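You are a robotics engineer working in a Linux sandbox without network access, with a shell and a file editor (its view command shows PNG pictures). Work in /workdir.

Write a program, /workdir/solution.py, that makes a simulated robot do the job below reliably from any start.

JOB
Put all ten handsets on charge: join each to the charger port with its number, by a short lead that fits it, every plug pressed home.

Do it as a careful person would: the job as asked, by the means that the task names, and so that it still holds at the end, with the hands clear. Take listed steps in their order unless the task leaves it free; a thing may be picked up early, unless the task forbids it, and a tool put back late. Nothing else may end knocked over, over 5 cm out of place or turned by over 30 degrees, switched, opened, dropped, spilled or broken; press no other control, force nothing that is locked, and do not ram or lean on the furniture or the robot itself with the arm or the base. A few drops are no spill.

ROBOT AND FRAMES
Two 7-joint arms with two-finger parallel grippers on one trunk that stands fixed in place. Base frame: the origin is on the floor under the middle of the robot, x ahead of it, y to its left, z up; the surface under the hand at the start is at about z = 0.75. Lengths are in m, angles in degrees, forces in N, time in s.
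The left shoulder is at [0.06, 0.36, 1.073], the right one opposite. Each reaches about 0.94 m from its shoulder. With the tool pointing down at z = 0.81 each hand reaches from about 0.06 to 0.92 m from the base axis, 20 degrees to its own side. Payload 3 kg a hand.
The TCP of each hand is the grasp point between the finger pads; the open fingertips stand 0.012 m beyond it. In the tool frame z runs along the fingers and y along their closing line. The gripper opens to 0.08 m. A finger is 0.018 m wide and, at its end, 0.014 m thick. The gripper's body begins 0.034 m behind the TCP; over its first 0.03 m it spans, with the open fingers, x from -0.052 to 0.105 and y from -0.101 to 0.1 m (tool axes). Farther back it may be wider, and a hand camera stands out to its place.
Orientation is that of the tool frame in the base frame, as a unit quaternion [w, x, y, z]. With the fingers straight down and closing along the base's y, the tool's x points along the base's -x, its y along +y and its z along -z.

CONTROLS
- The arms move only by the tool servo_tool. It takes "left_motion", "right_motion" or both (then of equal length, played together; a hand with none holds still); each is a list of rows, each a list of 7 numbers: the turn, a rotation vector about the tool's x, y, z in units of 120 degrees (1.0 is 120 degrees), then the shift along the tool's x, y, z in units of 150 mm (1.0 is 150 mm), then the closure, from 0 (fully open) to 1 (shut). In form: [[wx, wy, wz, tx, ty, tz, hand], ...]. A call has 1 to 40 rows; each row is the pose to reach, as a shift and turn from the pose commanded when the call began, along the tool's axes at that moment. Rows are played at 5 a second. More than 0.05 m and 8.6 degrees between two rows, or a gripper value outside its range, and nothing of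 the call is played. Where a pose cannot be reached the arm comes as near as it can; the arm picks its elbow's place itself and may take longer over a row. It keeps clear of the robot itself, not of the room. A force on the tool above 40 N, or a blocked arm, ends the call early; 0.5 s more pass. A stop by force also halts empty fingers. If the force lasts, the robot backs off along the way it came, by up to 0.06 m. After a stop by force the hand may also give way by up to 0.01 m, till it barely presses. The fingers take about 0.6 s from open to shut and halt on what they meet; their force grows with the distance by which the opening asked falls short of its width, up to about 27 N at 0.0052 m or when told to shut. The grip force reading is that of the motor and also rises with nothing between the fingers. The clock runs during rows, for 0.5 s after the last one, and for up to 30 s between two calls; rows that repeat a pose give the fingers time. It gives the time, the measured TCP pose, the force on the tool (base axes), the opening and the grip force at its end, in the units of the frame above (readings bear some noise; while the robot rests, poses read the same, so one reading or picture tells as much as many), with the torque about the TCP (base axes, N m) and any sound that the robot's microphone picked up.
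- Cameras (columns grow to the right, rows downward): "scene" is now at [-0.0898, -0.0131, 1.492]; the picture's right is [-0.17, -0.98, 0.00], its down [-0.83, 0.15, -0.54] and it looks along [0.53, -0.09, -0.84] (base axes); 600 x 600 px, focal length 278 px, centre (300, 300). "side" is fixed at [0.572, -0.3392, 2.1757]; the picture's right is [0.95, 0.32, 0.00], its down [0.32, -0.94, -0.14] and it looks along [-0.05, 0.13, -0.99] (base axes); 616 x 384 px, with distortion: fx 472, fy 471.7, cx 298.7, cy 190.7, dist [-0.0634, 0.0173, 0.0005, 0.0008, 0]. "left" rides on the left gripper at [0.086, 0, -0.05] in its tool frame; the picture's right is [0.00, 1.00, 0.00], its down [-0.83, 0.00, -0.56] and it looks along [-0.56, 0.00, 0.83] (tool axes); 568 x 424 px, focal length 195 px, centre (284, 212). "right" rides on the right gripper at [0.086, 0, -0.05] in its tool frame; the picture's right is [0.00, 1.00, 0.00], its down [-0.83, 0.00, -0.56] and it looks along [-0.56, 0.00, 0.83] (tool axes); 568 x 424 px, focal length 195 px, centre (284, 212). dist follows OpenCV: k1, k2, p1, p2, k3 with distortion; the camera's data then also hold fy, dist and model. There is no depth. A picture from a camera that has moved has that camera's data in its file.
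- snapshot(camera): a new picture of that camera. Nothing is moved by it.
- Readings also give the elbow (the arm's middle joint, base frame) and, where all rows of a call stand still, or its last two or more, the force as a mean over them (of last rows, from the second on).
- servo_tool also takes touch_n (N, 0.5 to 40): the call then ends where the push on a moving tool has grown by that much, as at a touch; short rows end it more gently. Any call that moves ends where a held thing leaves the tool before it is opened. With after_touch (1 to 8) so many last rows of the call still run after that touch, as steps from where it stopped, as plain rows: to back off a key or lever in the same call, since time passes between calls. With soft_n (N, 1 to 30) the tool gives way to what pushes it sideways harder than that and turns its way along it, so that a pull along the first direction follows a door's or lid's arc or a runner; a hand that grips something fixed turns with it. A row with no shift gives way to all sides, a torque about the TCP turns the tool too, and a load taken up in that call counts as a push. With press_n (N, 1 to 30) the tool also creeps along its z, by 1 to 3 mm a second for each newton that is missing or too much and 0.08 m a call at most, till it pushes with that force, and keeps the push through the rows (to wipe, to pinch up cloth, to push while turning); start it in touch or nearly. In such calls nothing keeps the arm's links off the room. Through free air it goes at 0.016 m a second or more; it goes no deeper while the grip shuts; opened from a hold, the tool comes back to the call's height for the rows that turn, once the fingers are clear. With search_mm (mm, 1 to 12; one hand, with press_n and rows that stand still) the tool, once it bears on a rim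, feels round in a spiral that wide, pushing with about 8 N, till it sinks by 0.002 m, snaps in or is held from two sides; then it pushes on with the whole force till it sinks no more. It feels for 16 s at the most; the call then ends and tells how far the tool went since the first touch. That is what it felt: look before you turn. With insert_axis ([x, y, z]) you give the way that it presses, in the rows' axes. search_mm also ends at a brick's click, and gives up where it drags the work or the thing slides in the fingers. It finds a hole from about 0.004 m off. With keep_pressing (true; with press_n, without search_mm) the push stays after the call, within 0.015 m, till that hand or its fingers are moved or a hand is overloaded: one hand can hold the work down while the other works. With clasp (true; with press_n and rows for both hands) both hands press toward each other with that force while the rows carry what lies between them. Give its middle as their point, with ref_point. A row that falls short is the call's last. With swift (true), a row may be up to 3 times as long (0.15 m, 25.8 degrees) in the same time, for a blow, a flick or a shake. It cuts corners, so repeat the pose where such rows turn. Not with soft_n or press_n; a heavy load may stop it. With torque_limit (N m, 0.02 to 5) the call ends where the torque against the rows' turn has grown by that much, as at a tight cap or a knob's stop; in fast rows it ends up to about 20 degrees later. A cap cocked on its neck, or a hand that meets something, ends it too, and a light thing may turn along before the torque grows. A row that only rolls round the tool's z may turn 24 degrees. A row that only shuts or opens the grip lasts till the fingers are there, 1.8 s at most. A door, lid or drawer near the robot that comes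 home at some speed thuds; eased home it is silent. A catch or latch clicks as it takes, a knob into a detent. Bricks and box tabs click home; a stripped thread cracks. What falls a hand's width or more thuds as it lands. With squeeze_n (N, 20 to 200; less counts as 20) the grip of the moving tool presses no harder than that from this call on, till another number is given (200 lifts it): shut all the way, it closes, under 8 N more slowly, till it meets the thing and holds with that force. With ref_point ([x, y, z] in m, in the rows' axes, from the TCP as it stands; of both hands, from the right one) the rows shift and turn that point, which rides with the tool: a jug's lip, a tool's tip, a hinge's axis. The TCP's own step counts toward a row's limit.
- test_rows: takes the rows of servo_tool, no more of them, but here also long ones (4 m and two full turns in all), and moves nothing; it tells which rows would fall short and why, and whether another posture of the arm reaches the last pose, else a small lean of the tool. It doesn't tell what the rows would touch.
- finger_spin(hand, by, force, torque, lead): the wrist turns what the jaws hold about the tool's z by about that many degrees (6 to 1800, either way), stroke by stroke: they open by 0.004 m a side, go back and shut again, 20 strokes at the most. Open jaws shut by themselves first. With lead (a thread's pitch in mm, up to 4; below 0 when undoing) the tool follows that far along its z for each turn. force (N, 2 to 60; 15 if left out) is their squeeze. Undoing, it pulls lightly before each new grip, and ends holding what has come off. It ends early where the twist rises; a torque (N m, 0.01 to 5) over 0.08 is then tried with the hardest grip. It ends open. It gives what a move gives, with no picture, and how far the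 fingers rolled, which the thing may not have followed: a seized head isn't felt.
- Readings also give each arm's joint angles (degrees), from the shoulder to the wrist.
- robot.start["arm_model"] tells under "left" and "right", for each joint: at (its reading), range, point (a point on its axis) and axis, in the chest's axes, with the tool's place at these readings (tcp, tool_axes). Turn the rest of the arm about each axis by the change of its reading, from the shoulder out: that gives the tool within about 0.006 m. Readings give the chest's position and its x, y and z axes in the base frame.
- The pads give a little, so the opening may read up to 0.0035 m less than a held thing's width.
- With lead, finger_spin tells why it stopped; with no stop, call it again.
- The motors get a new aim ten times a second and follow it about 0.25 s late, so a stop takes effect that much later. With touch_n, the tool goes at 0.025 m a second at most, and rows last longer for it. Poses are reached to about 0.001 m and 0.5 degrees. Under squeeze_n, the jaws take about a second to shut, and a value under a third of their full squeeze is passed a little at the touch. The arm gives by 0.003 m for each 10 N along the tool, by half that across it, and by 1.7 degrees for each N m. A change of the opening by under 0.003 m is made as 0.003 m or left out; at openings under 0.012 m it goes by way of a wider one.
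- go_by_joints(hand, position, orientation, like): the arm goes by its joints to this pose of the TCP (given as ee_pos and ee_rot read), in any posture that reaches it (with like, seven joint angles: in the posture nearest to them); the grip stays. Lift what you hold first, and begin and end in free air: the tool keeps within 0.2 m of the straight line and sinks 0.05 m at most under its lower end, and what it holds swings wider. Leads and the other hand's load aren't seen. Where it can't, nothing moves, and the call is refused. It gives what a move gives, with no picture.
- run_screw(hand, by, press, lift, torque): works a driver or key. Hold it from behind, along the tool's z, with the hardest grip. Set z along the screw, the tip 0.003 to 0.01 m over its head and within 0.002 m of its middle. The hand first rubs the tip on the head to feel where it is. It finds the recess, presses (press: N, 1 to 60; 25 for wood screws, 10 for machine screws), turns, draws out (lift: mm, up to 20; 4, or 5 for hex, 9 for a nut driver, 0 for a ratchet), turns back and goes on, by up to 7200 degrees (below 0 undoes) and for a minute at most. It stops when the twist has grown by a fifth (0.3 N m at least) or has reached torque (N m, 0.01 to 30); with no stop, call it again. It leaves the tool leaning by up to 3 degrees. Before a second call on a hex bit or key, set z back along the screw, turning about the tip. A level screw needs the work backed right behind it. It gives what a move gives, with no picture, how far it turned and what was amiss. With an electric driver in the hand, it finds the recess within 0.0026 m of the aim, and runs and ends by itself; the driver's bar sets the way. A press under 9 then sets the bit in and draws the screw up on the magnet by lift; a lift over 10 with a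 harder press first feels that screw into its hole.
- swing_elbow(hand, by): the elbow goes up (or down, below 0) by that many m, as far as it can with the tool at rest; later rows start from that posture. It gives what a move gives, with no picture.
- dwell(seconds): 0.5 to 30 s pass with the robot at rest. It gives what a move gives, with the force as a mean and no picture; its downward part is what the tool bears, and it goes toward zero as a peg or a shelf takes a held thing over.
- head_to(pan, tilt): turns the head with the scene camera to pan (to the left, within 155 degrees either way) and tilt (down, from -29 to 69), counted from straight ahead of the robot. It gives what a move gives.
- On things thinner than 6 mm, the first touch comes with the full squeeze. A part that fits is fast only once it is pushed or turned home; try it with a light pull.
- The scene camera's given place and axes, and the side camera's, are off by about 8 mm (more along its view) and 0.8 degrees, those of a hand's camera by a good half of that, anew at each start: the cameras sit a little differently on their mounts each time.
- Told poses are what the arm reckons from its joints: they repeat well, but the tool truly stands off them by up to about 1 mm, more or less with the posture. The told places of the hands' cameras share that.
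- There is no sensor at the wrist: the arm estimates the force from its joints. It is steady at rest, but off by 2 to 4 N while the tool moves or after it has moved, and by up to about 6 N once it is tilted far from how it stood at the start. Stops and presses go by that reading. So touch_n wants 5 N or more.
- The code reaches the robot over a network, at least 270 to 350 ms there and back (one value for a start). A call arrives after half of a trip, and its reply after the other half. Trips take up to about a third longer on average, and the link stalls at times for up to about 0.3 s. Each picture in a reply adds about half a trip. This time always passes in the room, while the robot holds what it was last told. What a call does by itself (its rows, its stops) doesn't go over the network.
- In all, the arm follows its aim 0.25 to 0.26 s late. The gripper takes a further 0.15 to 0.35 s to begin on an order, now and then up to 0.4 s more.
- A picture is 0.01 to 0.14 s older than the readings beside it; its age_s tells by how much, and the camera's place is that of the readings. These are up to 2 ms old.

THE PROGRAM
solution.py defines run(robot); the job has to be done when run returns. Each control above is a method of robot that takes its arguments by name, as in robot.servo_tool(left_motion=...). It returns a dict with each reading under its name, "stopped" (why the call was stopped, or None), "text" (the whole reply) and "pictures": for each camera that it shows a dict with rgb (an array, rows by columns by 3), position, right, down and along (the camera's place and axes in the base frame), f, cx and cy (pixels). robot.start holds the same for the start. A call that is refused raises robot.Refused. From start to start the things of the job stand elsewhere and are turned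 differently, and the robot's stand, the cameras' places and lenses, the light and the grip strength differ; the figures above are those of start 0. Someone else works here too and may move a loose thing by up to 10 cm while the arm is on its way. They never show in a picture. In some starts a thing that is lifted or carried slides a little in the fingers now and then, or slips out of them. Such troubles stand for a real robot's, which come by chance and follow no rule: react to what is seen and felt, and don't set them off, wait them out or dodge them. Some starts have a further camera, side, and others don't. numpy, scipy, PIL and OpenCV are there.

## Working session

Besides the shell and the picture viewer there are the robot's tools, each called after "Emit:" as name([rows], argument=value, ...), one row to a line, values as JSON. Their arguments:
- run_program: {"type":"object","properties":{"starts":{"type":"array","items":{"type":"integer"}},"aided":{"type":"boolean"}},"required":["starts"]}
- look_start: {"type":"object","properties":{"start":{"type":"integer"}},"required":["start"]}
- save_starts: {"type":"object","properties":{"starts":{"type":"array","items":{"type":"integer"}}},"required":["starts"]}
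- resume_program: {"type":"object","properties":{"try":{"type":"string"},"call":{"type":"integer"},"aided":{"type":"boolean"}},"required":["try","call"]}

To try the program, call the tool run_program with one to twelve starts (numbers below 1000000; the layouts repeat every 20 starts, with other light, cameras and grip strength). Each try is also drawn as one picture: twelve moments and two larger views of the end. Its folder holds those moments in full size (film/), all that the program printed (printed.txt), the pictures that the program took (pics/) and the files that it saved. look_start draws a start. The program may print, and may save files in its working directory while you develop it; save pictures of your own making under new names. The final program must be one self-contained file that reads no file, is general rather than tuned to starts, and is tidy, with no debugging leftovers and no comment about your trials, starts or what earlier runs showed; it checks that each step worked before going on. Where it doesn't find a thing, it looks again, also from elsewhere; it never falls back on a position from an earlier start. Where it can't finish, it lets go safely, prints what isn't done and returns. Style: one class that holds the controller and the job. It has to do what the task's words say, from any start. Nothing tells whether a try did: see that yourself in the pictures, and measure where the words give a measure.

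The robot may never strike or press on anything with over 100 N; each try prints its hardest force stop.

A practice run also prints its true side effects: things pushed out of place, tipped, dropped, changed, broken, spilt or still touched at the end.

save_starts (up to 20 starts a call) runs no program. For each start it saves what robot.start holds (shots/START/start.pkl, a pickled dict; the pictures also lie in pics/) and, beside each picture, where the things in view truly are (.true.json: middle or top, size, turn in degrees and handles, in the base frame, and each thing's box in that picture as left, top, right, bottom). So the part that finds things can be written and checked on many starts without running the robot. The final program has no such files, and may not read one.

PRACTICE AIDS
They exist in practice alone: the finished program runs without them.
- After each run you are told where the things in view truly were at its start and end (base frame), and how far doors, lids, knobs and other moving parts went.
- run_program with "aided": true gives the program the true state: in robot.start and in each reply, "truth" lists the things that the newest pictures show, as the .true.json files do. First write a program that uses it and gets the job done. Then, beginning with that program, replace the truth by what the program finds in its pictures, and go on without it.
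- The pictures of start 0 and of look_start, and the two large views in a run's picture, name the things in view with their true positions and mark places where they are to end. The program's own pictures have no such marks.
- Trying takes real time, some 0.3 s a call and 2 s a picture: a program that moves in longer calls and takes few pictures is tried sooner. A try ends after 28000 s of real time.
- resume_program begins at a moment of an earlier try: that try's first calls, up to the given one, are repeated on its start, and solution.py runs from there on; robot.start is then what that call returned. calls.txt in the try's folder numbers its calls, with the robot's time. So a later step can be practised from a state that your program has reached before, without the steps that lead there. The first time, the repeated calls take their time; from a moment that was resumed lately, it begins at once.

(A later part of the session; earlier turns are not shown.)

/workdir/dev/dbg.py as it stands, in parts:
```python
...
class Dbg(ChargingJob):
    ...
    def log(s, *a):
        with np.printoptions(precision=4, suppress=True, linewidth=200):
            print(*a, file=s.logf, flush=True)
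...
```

View /workdir/tmp/m.png

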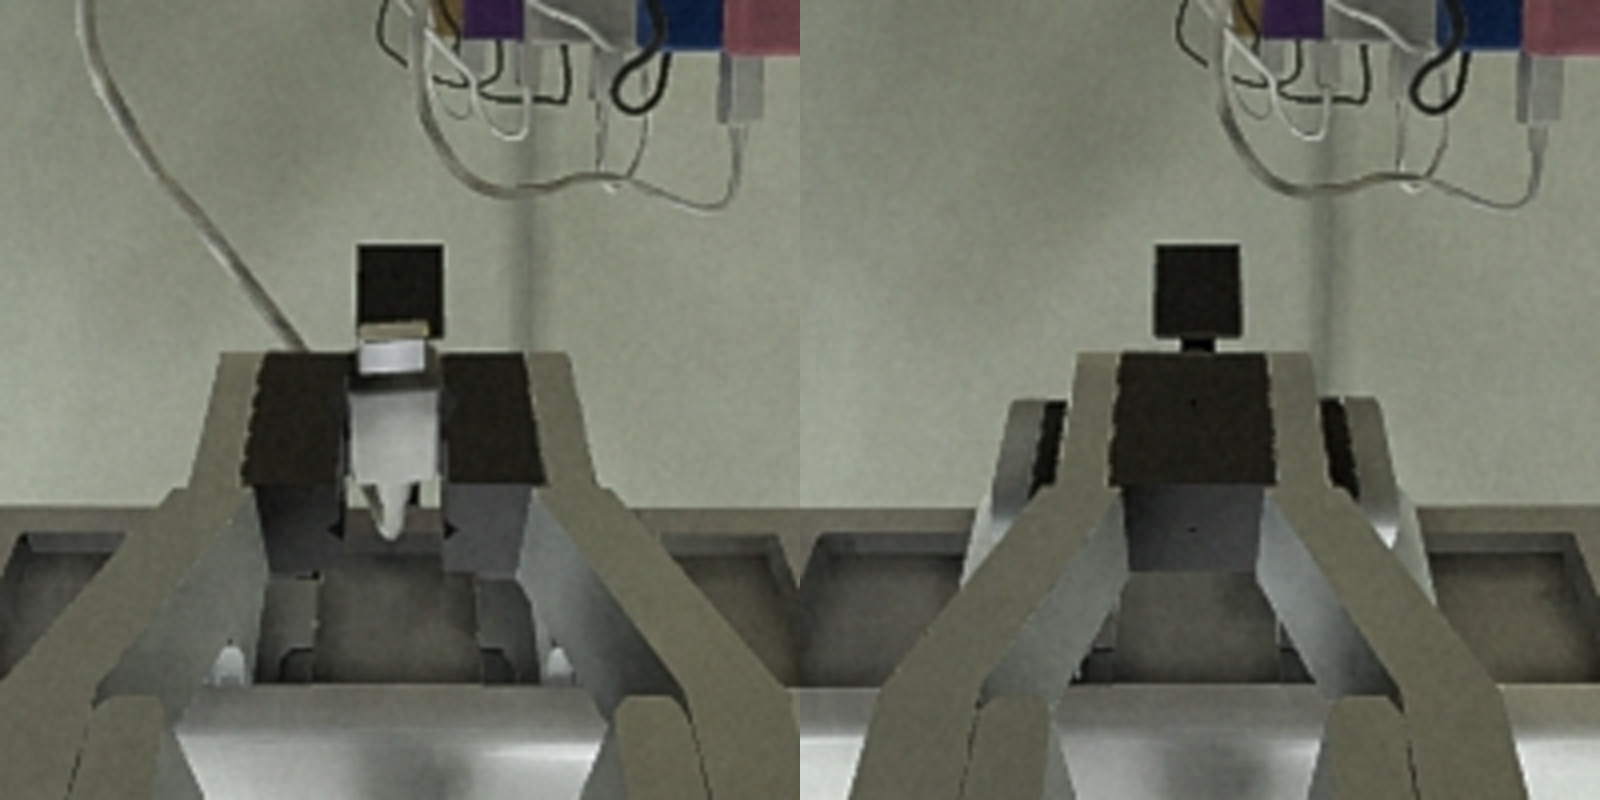

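```bash
cd /workdir; python3 - <<'E'
import re,glob
for d in sorted(glob.glob('/workdir/runs/031*')+glob.glob('/workdir/runs/029*')):
    L=open(d+'/log.txt').read().split('\n'); out=[]
    for i,l in enumerate(L):
        if re.match(r'<+ pick True \[<held white',l):
            w=lambda x:re.search(r'w=0.0(\d+)',x)[1]
            ho=[x for x in L[i:i+16] if re.match(r'<+ hand_over',x)]
            if ho and float(w(L[i-1]))>114: out.append('%s(t%s):%s>%s>%s'%(L[i+1].split()[0],L[i+1].split()[1][2:-2],w(L[i-1]),w(L[i+1]),re.findall(r'w 0.0(\d+)',ho[0])[0]))
    print(d[-11:],*out)
E
sed -n '/^#160 /,/^#180 /p' runs/031_start40/log.txt | cut -c1-170; ls runs/031_start40/s01*
```

```text
/029_start1 #368(t871):122>122>122
029_start12 #509(t1143):117>117>121
029_start19 #312(t662):115>115>119 #811(t1821):119>117>121 #919(t2061):121>121>124
/029_start3 #154(t344):115>115>118 #278(t634):118>118>120 #434(t997):120>120>120 #680(t1582):118>118>120 #911(t2129):125>125>125 #1007(t2353):115>115>057
/029_start4 #155(t351):122>122>126 #328(t762):117>117>112 #642(t1465):121>109>111 #900(t2101):122>122>126
/029_start9 #611(t1378):118>115>118
031_start40 #169(t353):123>123>126 #351(t794):118>118>112
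031_start42 #299(t678):119>116>122 #345(t813):119>119>124 #605(t1436):119>119>119 #817(t1923):116>116>119 #878(t2065):119>119>122
031_start45 #279(t617):118>115>118
031_start47 #763(t1765):123>120>123
031_start48 #312(t681):119>119>122 #749(t1676):119>110>113 #864(t1939):118>118>120 #978(t2203):120>120>121
031_start50 #286(t646):118>118>112
#160 t=335.5 r=460 servo left_=3 | p=[0.4258, -0.1736, 0.9544] w=0.0323 F=[1.5, 0.9, -0.2] q=[26, 35, 31, 91, -1, 70, 55] 
#161 t=335.5 r=461 snaps camer=left 
<< find_free_end <w white 0.83 (0.4001,-0.0727) 92 c44> [None None]
>> pick [left <w white 0.83 (0.4001,-0.0727) 92 c44> 0.900]
>>> look_closely [left <w white 0.83 (0.4001,-0.0727) 92 c44> <>]
#162 t=338.9 r=465 servo left_=3 | p=[0.4254, -0.1738, 1.0592] w=0.0323 F=[0.6, -0.2, -1.7] q=[26, 29, 32, 83, 1, 82, 56] 
#163 t=342.1 r=468 go_by hand=left | p=[0.4001, -0.0702, 1.0596] w=0.0323 F=[-0.2, -0.5, -0.7] q=[37, 1, 15, 119, 0, 60, -36] 
#164 t=343.9 r=470 servo left_=5 | p=[0.3994, -0.072, 0.8381] w=0.0323 F=[-0.2, 1.6, 0.5] q=[42, 23, 9, 127, -6, 31, -31] 
#165 t=343.9 r=471 snaps camer=left 
<<< look_closely <w white 0.82 (0.3999,-0.0760) 92 c10> [None None]
#166 t=346.5 r=473 servo left_=4 | p=[0.3998, -0.0736, 0.7828] w=0.0213 F=[1.1, 1.3, -0.3] q=[44, 30, 8, 126, -9, 25, -30] 
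#167 t=348.7 r=475 servo touch=14 left_=7 | p=[0.4001, -0.0743, 0.7639] w=0.0213 F=[0.5, -0.1, -0.4] q=[44, 33, 7, 125, -10, 23, -29] 
#168 t=350.1 r=476 servo left_=1 | p=[0.4001, -0.0742, 0.7639] w=0.0123 F=[0.8, 0.0, -0.7] q=[44, 33, 7, 125, -10, 23, -29] 
<< pick True [<held white face [-0.0018  0.      0.0107] w 0.0123> None]
#169 t=353.4 r=481 servo left_=10 | p=[0.4169, -0.1961, 0.9167] w=0.0123 F=[1.0, -0.4, -2.4] q=[49, 28, 9, 128, 2, -20, -7] 
>> hand_over [left]
#170 t=356.3 r=486 go_by hand=right | p=[0.4536, -0.2606, 1.0599] w=0.0322 F=[1.6, -1.1, 0.7] q=[6, -10, -8, 134, 36, 85, -135] 
#171 t=358.7 r=490 servo right=8 | p=[0.4345, -0.2244, 0.9346] w=0.0322 F=[0.6, -0.3, 0.5] q=[9, 0, -5, 143, 44, 68, -144] 
#172 t=360.1 r=492 servo touch=10 right=3 | p=[0.4289, -0.2176, 0.9267] w=0.0322 F=[1.5, -0.7, 0.9] q=[9, 0, -4, 144, 45, 66, -145] 
#173 t=361.6 r=494 servo right=1 | p=[0.4294, -0.2176, 0.9268] w=0.0126 F=[3.1, 0.7, 1.0] q=[9, 0, -4, 144, 45, 66, -145] 
#174 t=363.1 r=496 servo left_=1 | p=[0.4176, -0.1957, 0.9157] w=0.0323 F=[-0.4, -0.8, -3.0] q=[49, 28, 9, 128, 2, -20, -7] 
#175 t=365.2 r=498 servo left_=6 | p=[0.3872, -0.1441, 1.0201] w=0.0323 F=[1.0, -0.1, -4.0] q=[33, 6, 22, 141, -9, -11, 4] 
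#176 t=366.9 r=502 servo left_=1 | p=[0.3872, -0.1445, 1.0604] w=0.0323 F=[0.0, -0.9, -5.1] q=[-24, 4, 76, 138, -28, -5, 20] 
#177 t=370.7 r=508 go_by hand=left | p=[0.3598, 0.4002, 1.3996] w=0.0323 F=[1.8, -0.2, -1.2] q=[-5, -34, -1, 101, -1, 113, -57] 
<< hand_over None [None <held white face [0.001  0.     0.0235] w 0.0126>]
#178 t=374.6 r=514 servo right=14 | p=[0.5598, -0.2739, 0.9581] w=0.0126 F=[-0.9, 1.9, 0.4] q=[2, 2, 8, 134, -1, 44, -56] 
>> press_home [right [ 0.558  -0.2745  0.902 ] 246.000]
#179 t=374.6 r=515 snaps camer=right 
#180 t=376.5 r=519 servo right=3 | p=[0.5575, -0.2722, 0.9406] w=0.0126 F=[-1.6, 0.7, 2.0] q=[2, 4, 8, 135, -1, 41, -56] 
runs/031_start40/s0104.pkl
runs/031_start40/s0110.pkl
runs/031_start40/s0132.pkl
runs/031_start40/s0150.pkl
runs/031_start40/s0153.pkl
runs/031_start40/s0158.pkl
runs/031_start40/s0178.pkl
```

```bash
cd /workdir; ls; wc -l src/*.py; cat dev/mk.sh; cat dev/j5.py; cat dev/k3.py; cat dev/dbg.py
```

```text
__pycache__
dev
pics
runs
shots
solution.py
src
start0
tmp
  221 src/a_head.py
  291 src/b_vision.py
   71 src/c_kin.py
  253 src/d_ctl.py
  679 src/e_job.py
    4 src/z_run.py
 1519 total
#!/bin/bash
# usage: dev/mk.sh dev/experiment.py [runs/X/sNNNN.pkl]  -> solution.py
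cd /workdir; cat src/[a-y]_*.py dev/dbg.py $1 > solution.py
if [ -n "$2" ]; then python3 - "$2" <<'P'
import sys,base64,zlib
s=open('solution.py').read()
open('solution.py','w').write(s.replace('STATE = None','STATE = %r'%base64.b64encode(zlib.compress(open(sys.argv[1],'rb').read())).decode()))
P
fi
python3 -m py_compile solution.py

STATE = None
def verdict(j):
    """truth of standing plugs seen in the newest pictures"""
    T = [t for t in j.truth if 'plug' in t['name'] and t['centre'][2] > 0.775]
    out = []
    for t in sorted(T, key=lambda t: (-round(j.local(np.array(t['centre']))[1] / PITCH - .5), t['centre'][2])):
        u, v, z = j.local(np.array(t['centre']))
        out.append('%d%s:%d/%s' % (round(5.5 - v / PITCH), t['name'][0], round(z * 1000), t.get('tilt')))
    return ' '.join(out)
import builtins
def quiet(*a, **k):
    if not (a and str(a[0]).startswith('handset')): builtins.print(*a, **k)
def run(robot):
    j = Dbg(robot)
    globals()['print'] = quiet
    try:
        if STATE:
            import base64, zlib
            vars(j).update(pickle.loads(zlib.decompress(base64.b64decode(STATE))))
        else:
            j.survey()
            j.log(j.origin, j.yaw, j.mount, [(s.colour, j.local(s.socket)) for s in j.slots])
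        fails = 0
        for slot in j.order():
            if slot.ends_in == 2: continue
            j.limit = j.state['t'] + 750
            j.connect(slot)
            j.peek('right'); j.log('< VERDICT', verdict(j))
            fails += slot.ends_in < 2
            if slot.number in (5, 1):
                j.limit = 1e9
                try: j.inspect()
                except Setback as e: j.log('!!! inspect', e)
                j.log('< ENDS', [s.ends_in for s in j.slots], dict(j.heard))
            if fails > 1 or j.state["t"] > 2700: break
        for hand in HANDS: j.park(hand)
        j.peek('scene'); j.log('< VERDICT', verdict(j))
        j.log('END')
        print([s.ends_in for s in j.slots], round(j.state['t']), dict(j.heard))
    except Exception:
        j.limit = 1e9
        traceback.print_exc(limit=-2)
        j.peek('left', 'right', 'scene')

STATE = None
def run(robot):
    j = Dbg(robot)
    import base64, zlib
    vars(j).update(pickle.loads(zlib.decompress(base64.b64decode(STATE))))
    slot = j.slots[2]; slot.ends_in = 1; slot.grip = 0.007
    plain = j.shut_squarely
    def test(hand, kind):
        p, R = j.pose(hand); print('flat', j.grip(hand, 0))
        for r in (-25, 25, -15, 15, -32):
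            q, S = j.pose(hand)
            now = np.degrees(Rotation.from_matrix(R.T @ S).as_rotvec()[2])
            j.grip('left', 0.022); j.move({hand: [turned((p, R), p, R[:, 2], r)]}); wl = j.grip('left', 0)
            j.grip(hand, 0.022); j.move({hand: [(p, R)]}); j.peek('left')
            n = j.n; w = plain(hand, kind)
            print(r, 'giver', wl, j.width('left'), 'taker', w, 'turn %.0f' % np.degrees(Rotation.from_matrix(R.T @ j.pose(hand)[1]).as_rotvec()[2]), j.n - n)
        return w
    j.shut_squarely = test
    try:
        j.leave_port('left', slot)
        j.plug_in_small(slot)
        print(dict(j.heard))
    except Exception:
        traceback.print_exc(limit=-2)


import pickle, time, functools, traceback
def brief(a):
    if isinstance(a, Thing):
        if hasattr(a, 'score'): return '<%s %s%s %.2f (%.4f,%.4f) %d c%d>' % (a.colour[0], a.kind, ' edge' * a.on_edge, a.score, *a.face[:2], a.yaw, len(a.cable))
        if hasattr(a, 'number'): return '<slot %d>' % a.number
        if hasattr(a, 'along'): return '<held %s face %s w %.4f>' % (a.kind, np.round(a.face, 4), a.width)
        return '<>'
    if isinstance(a, (list, tuple)): return '[' + ' '.join(map(brief, a)) + ']'
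    if isinstance(a, np.ndarray):
        if a.shape == (3, 3): return 'R(yaw %d z %s)' % (np.degrees(np.arctan2(a[1, 0], a[0, 0])), np.round(a[:, 2], 2))
        return str(np.round(a, 4))
    if isinstance(a, float): return '%.3f' % a
    return '' if callable(a) else str(a)
class Dbg(ChargingJob):
    TRACED = 'survey scan look_closely pick fetch take_lead choose_plug hand_over press_home plug_in_wide find_free_end plug_in_small recover lay_anew lay_out seat_wide set_down inspect'.split()
    def __init__(s, robot):
        s.logf = open('log.txt', 'w'); s.n = 0; s.t0 = time.time(); s.stack = []; s.truth = []
        super().__init__(robot)
        for name in s.TRACED:
            if hasattr(s, name): setattr(s, name, s.traced(name, getattr(s, name)))
    def traced(s, name, f):
        def g(*a, **k):
            if name in ('plug_in_wide', 'plug_in_small', 'seat_wide', 'press_home'): s.save()
            s.log('>' * (len(s.stack) + 1), name, brief(a)); s.stack.append(name)
            try: r = f(*a, **k)
            except Setback as e:
                if not hasattr(e, 'seen'): e.seen = 1; s.log('!!! SETBACK in', name, e)
                raise
            finally: s.stack.pop()
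            if r is not None and r is not True and name != "inspect" or name in ('pick', 'hand_over'): s.log('<' * (len(s.stack) + 1), name, brief(r), brief(list(s.held.values())))
            return r
        return g
    def save(s):
        light = lambda p: Thing(**{**vars(p), 'plan': None})
        d = {k: getattr(s, k) for k in ('opening', 'held', 'mount', 'origin', 'yaw', 'slots')}
        d['loose'] = {z: [light(p) for p in P] for z, P in s.loose.items()}; d['arms'] = s.arms
        pickle.dump(d, open('s%04d.pkl' % s.n, 'wb'))
    def log(s, *a):
        with np.printoptions(precision=4, suppress=True, linewidth=200):
            print(*a, file=s.logf, flush=True)
    limit = 1e9
    def call(s, control, **kw):
        if s.state['t'] > s.limit: raise RuntimeError('too long')
        r = super().call(control, **kw); s.n += 1
        hs = [h for h in HANDS if h + '_motion' in kw or kw.get('hand') == h]
        txt = r.get('text', '')
        extra = [l.replace('tool went since the first touch','') for l in txt.split('\n') if 'heard' in l or 'first touch' in l or 'search' in l or 'short' in l[:60] or 'reach' in l[:80]]
        s.log('#%d t=%.1f r=%d %s' % (s.n, s.state['t'], time.time() - s.t0, control[:5]),
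              *['%s=%s' % (k[:5], len(v) if 'motion' in k else v) for k, v in kw.items() if k not in ('position', 'orientation', 'like', 'insert_axis')],
              *['| p=%s w=%.4f F=%s q=%s' % (s.state[h + '_ee_pos'], s.width(h), s.state[h + '_force'], np.round(s.state[h + '_joint angles']).astype(int).tolist()) for h in hs],
              'STOP ' + r['stopped'].replace('stopped in row','').replace('; the commanded pose is now the measured one','').replace('it sank and bears again, or is held from two sides','sank') if r.get('stopped') else '', *extra)
        if r.get('truth'): s.truth = r['truth']
        return r
    PEEK = False
    def move(s, ways, **k):
        super().move(ways, **k)
        if s.PEEK and any(0.001 < s.width(h) < 0.02 for h in HANDS) and not all(len(w) == 1 and np.allclose(w[0][0], s.pose(h)[0], atol=0.002) and s.opening[h] == 0 and not s.held[h] for h, w in ways.items()) and s.stack[-1] in s.PEEK:
            s.peek('scene', *[h for h in HANDS if s.pose(h)[0][2] < 1.2])
    def press_home(s, hand, hole, yaw):
        s.peek(hand); return super().press_home(hand, hole, yaw)
    def peek(s, *cams):
        for c in cams:
            r = s.call('snapshot', camera=c)
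            T = [t for t in r.get('truth') or [] if t['centre'][2] > 0.758 and 'plug' in t['name'] and s.PEEK]
            if T: s.log('    TRUTH', *['%s %s y%s t%s;' % (t['name'][:7], t['centre'], t.get('yaw'), t.get('tilt')) for t in T])
    def look(s, hand):
        v = super().look(hand)
        pickle.dump(dict(vars(v), rgb=None, clear=int(v.clear[:, 100].sum()), tag=s.stack[-1] if s.stack else '', mount=s.mount[hand], origin=s.origin, yaw=s.yaw, truth=s.truth), open('v%04d.pkl' % s.n, 'wb'))
        return v
```

```bash
cd /workdir; cat src/a_head.py src/d_ctl.py
```

```text
"""Put ten handsets on charge, each joined to the charger port with its number.

A lead is fetched to the clear strip in front of the charger. Each of its plugs is then picked up by one
hand, passed to the other so that it points along the fingers, and pressed home. Lengths are in m.
"""
import re
from collections import Counter
from contextlib import suppress
from itertools import takewhile
from types import SimpleNamespace as Thing

import cv2
import numpy as np
from scipy.optimize import least_squares
from scipy.spatial.transform import Rotation

HANDS = ('left', 'right')
OTHER = {'left': 'right', 'right': 'left'}
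SIDE = {'left': 1, 'right': -1}
X, Y, Z = np.eye(3)

TABLE = 0.75                    # height of the table top
COUNT, PITCH = 10, 0.038        # ports and rack slots, both numbered from the left
PORT_Z = 0.779                  # height of the charger's top
SOCKET_BACK = 0.077             # the handsets' sockets lie this far behind the ports
SOCKET_Z = {'white': 0.902, 'black': 0.874}     # by the colour of the lead that fits
HOLES = {'wide': (0.0125, 0.005), 'white': (0.009, 0.004), 'black': (0.0036, 0.0036)}     # along x and y

# Plugs: length, width and thickness of the body, then of the metal tip.
PLUGS = {'wide': (0.024, 0.016, 0.008, 0.009, 0.012, 0.0045),
         'white': (0.021, 0.012, 0.0065, 0.007, 0.0083, 0.0025),
         'black': (0.024, 0.011, 0.008, 0.009, 0.003, 0.003)}

SLIPS = (0, 8, -8)              # degrees by which a plug may have slipped round between the pads
TIP_LEVER = 0.028               # from the pads' middle to the tip of a plug that points along the fingers

COLOURS = ('white', 'black')
CABLE_STEP = 0.005

# The bench as seen from the middle of the row of ports (x back, y left, z from the floor), and boxes on it.
FRONT, BACK, RIGHT, LEFT = -0.191, 0.268, -0.505, 0.48
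STATION = np.array([[[-0.028, -0.216, 0], [0.022, 0.216, PORT_Z]],          # charger
                    [[0.025, -0.211, 0], [0.13, 0.211, 0.757]],             # rack's foot
                    [[0.03, -0.195, 0], [0.13, 0.195, 0.812]],              # rack
                    [[0.04, -0.18, 0], [0.114, 0.18, 0.904]]])              # handsets
WALLS = np.array([[[BACK, -2, 0], [2, 2, 3]], [[-2, -2, 0], [2, RIGHT, 3]], [[FRONT, LEFT + 0.04, 0], [2, 2, 0.95]]])
STANDING_PLUGS = np.array([[[-0.01, -0.178, 0], [0.01, 0.178, 0.815]], [[0.068, -0.178, 0], [0.086, 0.178, 0.935]]])
# Zones of the bench: the hand that looks, its camera's place and lean, and two corners.
ZONES = {'left back': ('left', (0.075, 0.29, 1.0), 0, (0.02, 0.05), (BACK, LEFT)),
         'left front': ('left', (-0.06, 0.29, 1.01), -20, (FRONT, 0.1), (0.09, LEFT)),
         'right back': ('right', (0.075, -0.29, 1.0), 0, (0.02, RIGHT), (BACK, -0.05)),
         'right front': ('right', (-0.06, -0.29, 1.01), -20, (FRONT, RIGHT), (0.09, -0.1)),
         'front': ('right', (-0.1, 0.1, 1.02), -20, (FRONT, -0.15), (-0.02, 0.36))}
# Where there is room to take a plug however it points: on both sides of the station, and before it.
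ROOMY = np.array([[[0.03, -0.37, 0], [0.1, -0.29, 1]], [[-0.1, 0.29, 0], [0.1, 0.35, 1]],
                  [[-0.125, -0.06, 0], [-0.1, 0.2, 1]]])
CORD = -0.228                   # the charger's own cord runs back along this line
STRIP = -0.115                  # the middle of the clear strip before the charger
HIGH = 1.06                     # an empty hand passes over everything at this height
CARRY = 1.09                    # a lead hangs clear of the table from this height

OPEN, PINCH = 0.08, 0.032
PAD_GIVE = 0.001                # the opening reads this much less than a held plug's width
PORT_LEAN = 20                  # over a port, the wrist leans away from the rack by so many degrees
GRIP_AHEAD = 0.002              # a plug is picked up with the pads' middle this far ahead of its body
HAND_BOXES = np.array([[[-0.03, -0.102, -0.092], [0.03, 0.102, -0.034]],    # body, in the tool frame
                       [[-0.052, -0.03, -0.09], [-0.03, 0.03, -0.045]],     # its back
                       [[0.03, -0.02, -0.085], [0.11, 0.02, -0.04]],        # camera
                       [[-0.05, -0.05, -0.33], [0.05, 0.05, -0.092]]])      # wrist
# The forearm bulges toward the other arm: balls so far from the wrist that way and toward the elbow.
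FOREARM, FOREARM_RADIUS = np.array([[0, 0], [0.05, 0], [0.09, 0], [0.09, 0.06]]), 0.045
CAMERA_AT = np.array([0.086, 0.0, -0.05])       # a hand's camera, in its tool frame
MOUNT_SPREAD = np.array([0.005, 0.005, 0.008, 0.008, 0.008, 0.008])     # how far it may be off, in m and radians
PADS_AT = np.array([[-0.0046, -0.0476, 0.0048], [-0.0046, 0.0476, 0.0048]])     # the open fingers' dark pads


# ---------------------------------------------------------------- geometry

def unit(v):
    v = np.asarray(v, float)
    return v / np.linalg.norm(v)


def wound(degrees, middle=0):
    """The same angle, within half a turn of middle."""
    return (degrees - middle + 180) % 360 - 180 + middle


def heading(degrees):
    return np.array([np.cos(np.radians(degrees)), np.sin(np.radians(degrees)), 0.0])


def frame(z, x):
    """The tool orientation with the fingers along z and the camera's side toward x."""
    z = unit(z)
    x = unit(np.asarray(x, float) - z * np.dot(x, z))
    return np.column_stack([x, np.cross(z, x), z])


def angle_between(R, S):
    return np.degrees(np.arccos(np.clip((np.trace(R.T @ S) - 1) / 2, -1, 1)))


def grid(*axes):
    return np.stack(np.meshgrid(*axes, indexing='ij'), -1).reshape(-1, len(axes))


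def tool(yaw, lean=0.0):
    """Fingers down with the camera's side toward the heading yaw; lean tips the wrist toward that side."""
    side = heading(yaw)
    return frame(-Z * np.cos(np.radians(lean)) - side * np.sin(np.radians(lean)), side)


def camera_pose(eye, yaw, lean):
    R = tool(yaw, lean)
    return np.asarray(eye, float) - R @ CAMERA_AT, R


def pinch_pose(point, yaw, lean):
    """The pose with the fingertips just over the table on both sides of a point."""
    R = tool(yaw, lean)
    p = np.r_[point[:2], 0] - R[:, 2] * 0.008
    return at_height((p, R), TABLE + 0.0012 - 0.012 * R[2, 2] + 0.009 * abs(R[2, 0]))


def taking_way(pose, held):
    """The way of the hand that takes a plug over from one at this pose. It comes in with its camera's side
    foremost, so that the cable leaves it on that side. A wide plug is taken by its flats."""
    p, R = pose
    along, wide = R[:, 0], held.kind == 'wide'
    crosswise = wide and by_edges('wide', held.width)
    camera, aside = (-np.sign(R[0, 1]) * R[:, 1], 0.045) if crosswise else (R[:, 2], 0.02)
    lean = np.radians(PORT_LEAN * wide)
    S = frame(along * np.cos(lean) - camera * np.sin(lean), camera)
    take = p + R @ held.face - along * PLUGS[held.kind][0] / 2 - S[:, 2] * 0.012
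    return [(take - along * 0.09 - camera * aside, S), (take - along * 0.012 - camera * aside, S, 0.025),
            (take - along * 0.012, S, 0.012), (take, S, 0.005)]


def wide_hold(deeper=0.0):
    """How a wide plug sits in the fingers that have taken it over."""
    along = X * np.sin(np.radians(PORT_LEAN)) + Z * np.cos(np.radians(PORT_LEAN))
    return Thing(kind='wide', along=along, face=Z * 0.012 + along * (0.012 - deeper), width=PLUGS['wide'][2])


def upright(held, face, yaw, slip=0):
    """The pose that holds a plug tip down, with its face at this point and the camera toward yaw, if the plug has
    slipped round between the pads by so many degrees."""
    pads, turn = Z * 0.006, Rotation.from_rotvec(Y * np.radians(slip))
    R = tool(yaw, np.degrees(np.arctan2(held.along[0], held.along[2])) + slip)
    return face - R @ (pads + turn.apply(held.face - pads)), R


def holds(kind, opening):
    """Whether fingers at this opening can be holding the body of a plug of this kind."""
    _, width, thick, *_ = PLUGS[kind]
    return thick - 0.0016 < opening < np.hypot(width, thick) + 0.0004


def by_edges(kind, opening):
    """Whether fingers at this opening hold a plug by its narrow edges rather than by its flats."""
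    _, width, thick, *_ = PLUGS[kind]
    return opening > (width + thick) / 2 - 0.0006


def likely_roll(kind, turns, openings):
    """By how many degrees a plug is rolled about its length, if fingers turned so far shut to these openings."""
    _, width, thick, *_ = PLUGS[kind]
    rolls = np.arange(-36, 37)
    askew = np.radians(rolls[:, None] - turns)
    gives = width * abs(np.cos(askew)) + thick * abs(np.sin(askew)) - openings
    return rolls[(gives.std(1) + 0.3 * abs(gives.mean(1) - PAD_GIVE)).argmin()]


def pinch_at(point, yaw, half, side=0, skew=0, lean=0, lift=0):
    """A grip on something of this half width that lies along yaw on the bench. Side 180 has the camera behind;
    with a lift, the fingertips stay over any cables that lie there."""
    askew = np.radians(abs(skew))
    reach = max(half + 0.0045, 0.0052 / np.cos(askew)) + 0.009 * np.tan(askew)
    return Thing(pose=raised(pinch_pose(point, yaw + side + skew, lean), lift), opening=min(2 * reach, OPEN),
                 side=side, lean=lean, lift=lift, across=heading(yaw + 90), half=half)


def cheapest(options, surcharge):
    """The cost and the rest of that option (cost, ...) which costs least with its surcharge. That is slow to work
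    out, so it is asked for only where it can matter."""
    best = np.inf, None
    for cost, *rest in sorted(options, key=lambda option: option[0]):
        if cost >= best[0]:
            break
        best = min(best, (cost + surcharge(*rest), rest), key=lambda option: option[0])
    return best


def turned(pose, point, axis, degrees):
    turn = Rotation.from_rotvec(unit(axis) * np.radians(degrees)).as_matrix()
    return point + turn @ (pose[0] - point), turn @ pose[1]


def raised(pose, by):
    return pose[0] + Z * by, pose[1]


def at_height(pose, z):
    return raised(pose, z - pose[0][2])


def box_points(low, high, spacing=0.02):
    return grid(*[np.linspace(a, b, int((b - a) / spacing) + 2) for a, b in zip(low, high)])


def gap(points, boxes):
    """The least distance from the points to the boxes; below 0 where a point lies inside one."""
    beyond = np.maximum(boxes[:, None, 0] - points, points - boxes[:, None, 1])
    return (np.linalg.norm(np.maximum(beyond, 0), axis=2) + np.minimum(beyond.max(2), 0)).min(initial=1.0)


def hidden(eye, points, boxes):
    """Which points lie behind one of the boxes, as seen from eye."""
    ends = (boxes[:, :, None] - eye) / (points - eye + 1e-9)
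    return (ends.min(1).max(2).clip(0) < ends.max(1).min(2).clip(max=1)).any(0)


class Setback(Exception):
    """A step didn't work; the job may try it again."""


class Refusal(Setback):
    """The robot refused a call, and nothing has moved."""


class ChargingJob:
    """The controller of both arms, and the job that they do."""

    def __init__(self, robot):
        self.robot = robot
        self.state = dict(robot.start)
        chest = np.array(self.state['chest position'])
        self.arms = {hand: arm_chain(self.state['arm_model'][hand], chest, SIDE[hand]) for hand in HANDS}
        self.opening = {hand: OPEN for hand in HANDS}
        self.held = {hand: None for hand in HANDS}
        self.mount = {hand: np.zeros(6) for hand in HANDS}      # each camera's true place, less the told one
        self.origin, self.yaw = np.zeros(3), 0.0                # of the station's frame
        self.slots = []
        self.heard = Counter()                                  # sounds: a plug snaps home and pops out
        self.loose = {}                                         # plugs by the zone that they were last seen in
        self.changed = set(ZONES)                               # zones that want a new look
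        self.tried = []                                         # (plug, pose) of grips that came to nothing

    # ------------------------------------------------------------ controller

    def call(self, control, **arguments):
        try:
            reply = getattr(self.robot, control)(**arguments)
        except self.robot.Refused as refusal:
            raise Refusal(refusal) from refusal
        self.state.update(reply)
        self.heard.update(re.findall(r'\w+', ' '.join(re.findall(r'^heard:(.*)', reply['text'], re.M))))
        return reply

    def pose(self, hand):
        w, x, y, z = self.state[hand + '_ee_rot']
        return np.array(self.state[hand + '_ee_pos'], float), Rotation.from_quat([x, y, z, w]).as_matrix()

    def width(self, hand):
        return self.state[hand + '_gripper_width']

    def row(self, hand, p, R):
        p0, R0 = self.pose(hand)
        spin = np.degrees(Rotation.from_matrix(R0.T @ R).as_rotvec()) / 120
        return [float(v) for v in (*spin, *(R0.T @ (p - p0) / 0.15), 1 - self.opening[hand] / OPEN)]

    def trace(self, hand, way):
        """One pose for each row along straight lines through the poses of way."""
        poses = [self.pose(hand)]
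        for p, R, *slow in way:
            p0, R0 = poses[-1]
            spin = Rotation.from_matrix(R0.T @ R).as_rotvec()
            count = int(max(np.linalg.norm(p - p0) / min([0.047, *slow]), angle_between(R0, R) / 8.3)) + 1
            poses += [(p0 + (p - p0) * i / count, R0 @ Rotation.from_rotvec(spin * i / count).as_matrix())
                      for i in range(1, count + 1)]
        return poses[1:]

    def move(self, ways, strict=True, **guard):
        """Move each hand through its poses (p, R), or (p, R, length of a row) for a slower stretch.
        Unless strict, it will do if the arm comes as near as it can."""
        traces = {hand: self.trace(hand, way) for hand, way in ways.items()}
        length = max(map(len, traces.values()))
        traces = {hand: poses + poses[-1:] * (length - len(poses)) for hand, poses in traces.items()}
        while length:
            count = min(length, 40)
            for hand, poses in traces.items():
                beyond = [angle_between(self.pose(hand)[1], R) > 160 for _, R in poses[:count]]
                count = max(1, beyond.index(True)) if any(beyond) else count
            free = self.play({hand: poses[:count] for hand, poses in traces.items()}, **guard)
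            for hand, poses in traces.items():
                if free and not self.stands_at(hand, poses[count - 1]):
                    self.play({hand: self.trace(hand, [(*poses[count - 1], 0.03)])[:40]}, **guard)
                if not self.stands_at(hand, poses[count - 1]):
                    if strict:
                        raise Setback(f'the {hand} hand fell short of its aim')
                    return
            traces, length = {hand: poses[count:] for hand, poses in traces.items()}, length - count

    def play(self, traces, **guard):
        reply = self.call('servo_tool', **guard, **{hand + '_motion': [self.row(hand, *pose) for pose in poses]
                                                    for hand, poses in traces.items()})
        if reply['stopped'] and 'blocked' not in reply['stopped']:
            raise Setback(reply['stopped'])
        return not reply['stopped']

    def stands_at(self, hand, pose):
        p, R = self.pose(hand)
        return np.linalg.norm(p - pose[0]) < 0.02 and angle_between(R, pose[1]) < 6

    def grip(self, hand, opening):
        self.opening[hand] = opening
        self.move({hand: [self.pose(hand)]})
        return self.width(hand)

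    def within_reach(self, hand, pose):
        """The pose, or the nearest one that the arm can take toward the middle of its reach."""
        outward = (pose[0] - self.arms[hand].points[0]) * [1, 1, 0]
        poses = ((pose[0] + (0.5 * unit(outward) - outward) * share, pose[1]) for share in np.arange(0, 0.7, 0.05))
        return next((near for near in poses if self.strain(hand, near) < 0.6), pose)

    def above(self, hand, pose):
        """The poses that lead up from this one to where the hand is over everything, with room to turn."""
        top = pose if pose[0][2] > HIGH - 0.01 else self.within_reach(hand, at_height(pose, HIGH))
        u, v, z = self.local(top[0])
        poses = [pose, top, (self.place(min(u, BACK - 0.14), max(v, RIGHT + 0.14), z), pose[1])]
        return [pose] + [now for before, now in zip(poses, poses[1:]) if np.linalg.norm(now[0] - before[0]) > 0.01]

    def swing_to(self, hand, pose):
        """Go to a pose through free air by the joints, which also brings the elbow up."""
        found = posture(self.arms[hand], pose)
        x, y, z, w = Rotation.from_matrix(pose[1]).as_quat().tolist()
        try:
            reply = self.call('go_by_joints', hand=hand, position=pose[0].tolist(), orientation=[w, x, y, z],
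                              **({'like': found.angles.tolist()} if found else {}))
            if reply['stopped']:
                raise Setback(reply['stopped'])
        except Refusal:
            self.move({hand: route(self.arms[hand], self.pose(hand), [], pose)})

    def park(self, hand):
        pose = np.array([0.36, SIDE[hand] * 0.4, 1.4]), tool(SIDE[hand] * 130)
        if np.linalg.norm(self.pose(hand)[0] - pose[0]) > 0.03:
            self.move({hand: self.above(hand, self.pose(hand))[1:]}, strict=False)
            self.swing_to(hand, pose)

    def elbow_room(self, elbow):
        return gap(self.local(np.array([elbow])), WALLS) - 0.11

    def raise_elbow(self, hand):
        """Long turns of the wrist let the elbow sag aside: toward the wall, or to where it would swing right round
        on the next way down or up."""
        found = posture(self.arms[hand], self.pose(hand))
        if found and found.angles[1] < 20:
            cramped = self.elbow_room(self.state[hand + '_elbow']) < min(0.09, self.elbow_room(found.elbow) - 0.015)
            if cramped or abs(self.state[hand + '_joint angles'][2] - found.angles[2]) > 20:
                self.swing_to(hand, self.pose(hand))

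    def travel(self, hand, pose):
        """Bring an empty hand to a pose: up, over everything, and down. A long way goes by the joints, unless
        their arc would meet the back wall."""
        self.park(OTHER[hand])
        rise, descent = self.above(hand, self.pose(hand)), self.above(hand, pose)[::-1]
        across = route(self.arms[hand], rise[-1], [], descent[0])
        ends = self.local(np.array([rise[-1][0], descent[0][0]]))
        swings = len(across) > 8 and (ends[:, 0].min() < 0.03 or np.ptp(ends[:, 1]) < 0.2)
        self.move({hand: rise[1:] + ([] if swings else across)})
        if swings:
            self.swing_to(hand, descent[0])
        self.raise_elbow(hand)
        self.move({hand: descent[1:]})

    def look(self, hand):
        picture = self.call('snapshot', camera=hand)['pictures'][hand]
        told = np.array(picture['position']), np.column_stack([picture['right'], picture['down'], picture['along']])
        view = remounted(Thing(rgb=picture['rgb'], f=picture['f'], c=np.array([picture['cx'], picture['cy']]) - 0.5,
                               told=told, hand=hand, tool=self.pose(hand)), self.mount[hand])
        p, R = view.tool
        fingertips = project(view, p + R @ [0.011, 0, 0.013])[1]
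        view.clear = np.zeros(view.rgb.shape[:2], np.uint8)
        view.clear[2:int(fingertips) - 2, 2:-2] = 1
        return view

    # ------------------------------------------------------------ the station

    def place(self, u, v, z):
        """A point of the station's frame, in the base frame."""
        return self.origin + heading(self.yaw) * u + heading(self.yaw + 90) * v + Z * z

    def local(self, points):
        return (points - self.origin) @ np.column_stack([heading(self.yaw), heading(self.yaw + 90), Z])

    def sight_pads(self):
        """Where each camera sees its own finger pads, held up before the wall."""
        sightings = {}
        for x, z, lean in ((0.36, 1.33, 0), (0.4, 1.4, 20), (0.33, 1.25, -15)):
            hands = [hand for hand in HANDS if hand not in sightings]
            if hands:
                poses = {hand: (np.array([x, SIDE[hand] * 0.36, z]), tool(180, lean)) for hand in hands}
                self.move({hand: route(self.arms[hand], self.pose(hand), [], poses[hand]) for hand in hands})
            for hand in hands:
                view = self.look(hand)
                pixels = find_pads(view.rgb)
                if pixels is not None:
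                    sightings[hand] = view, pixels
        return list(sightings.values())

    def calibrate(self, pads, ports):
        """Fit the cameras' mounts and the station's frame to the sightings of pads and ports."""
        def misses(x):
            mounts = dict(zip(HANDS, x[3:].reshape(2, 6)))
            row = np.c_[placed(x[None, :3], port_row())[0], np.full(COUNT, PORT_Z)]
            parts = [mount / MOUNT_SPREAD for mount in mounts.values()]
            parts += [(project(remounted(view, mounts[view.hand]), view.tool[0] + PADS_AT @ view.tool[1].T) - pixels) / 0.4
                      for view, pixels in pads]
            parts += [(project(remounted(view, mounts[view.hand]), row[indices]) - pixels) / 0.5
                      for view, indices, pixels in ports]
            return np.concatenate([part.ravel() for part in parts])

        x = np.r_[self.origin[:2], self.yaw, self.mount['left'], self.mount['right']]
        x = least_squares(misses, x, loss='soft_l1', x_scale=np.r_[0.01, 0.01, 1, MOUNT_SPREAD, MOUNT_SPREAD]).x
        self.origin, self.yaw, self.mount = np.r_[x[:2], 0], x[2], dict(zip(HANDS, x[3:].reshape(2, 6)))

    def locate_charger(self):
        for eye in ((0.42, -0.12, 1.15), (0.4, -0.03, 1.18), (0.44, -0.22, 1.2)):
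            self.move({'right': route(self.arms['right'], self.pose('right'), [], camera_pose(eye, 180, -20))})
            rough = find_charger(self.look('right'))
            if rough is not None:
                self.origin, self.yaw = np.r_[rough[:2], 0], rough[2]
                return
        raise Setback('the charger was not found')

    def survey(self):
        """Find the station, its ports and the handsets' sockets, and true up the cameras on the way."""
        pads = self.sight_pads()
        self.calibrate(pads, [])
        self.locate_charger()
        views, ports = [], []
        for hand in ('right', 'left'):
            side = SIDE[hand]
            for v, yaw in ((-0.11, 180), (0, 180), (0, 110), (0.12, 180)):
                pose = self.within_reach(hand, camera_pose(self.place(0.03, side * v, 1.025), side * yaw, -15))
                if views and views[-1].hand == hand:
                    self.move({hand: [pose]}, strict=False)
                else:
                    self.travel(hand, pose)
                view = self.look(hand)
                near = [(i, p) for i, p in find_ports(view, np.r_[self.origin[:2], self.yaw]) if abs(p - view.p)[1] < 0.16]
                if len(near) > 3:
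                    ports.append((view, [i for i, _ in near], project(view, [p for _, p in near])))
                views.append(view)
        if len({i for _, indices, _ in ports for i in indices}) < COUNT:
            raise Setback('not all ports were found')
        self.calibrate(pads, ports)
        views = [remounted(view, self.mount[view.hand]) for view in views]
        self.slots = [self.find_slot(views, index, v) for index, (_, v) in enumerate(port_row())]

    def find_slot(self, views, index, v):
        """A port, the socket of the handset with its number, and the colour of the lead that fits that socket."""
        options = []
        for colour in COLOURS:
            holes = sight_hole(views, self.place(SOCKET_BACK, v, SOCKET_Z[colour]), colour, 0.005)
            holes = [(point, score) for point, score in holes if score > 0.2]
            if holes:
                options.append((sum(score for _, score in holes), colour, np.median([p for p, _ in holes], 0)))
        if not options:
            raise Setback(f'the socket of handset {index + 1} was not found')
        _, colour, socket = max(options, key=lambda option: option[0])
        return Thing(number=index + 1, v=v, port=self.place(0, v, PORT_Z), socket=socket, colour=colour, ends_in=0)
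```

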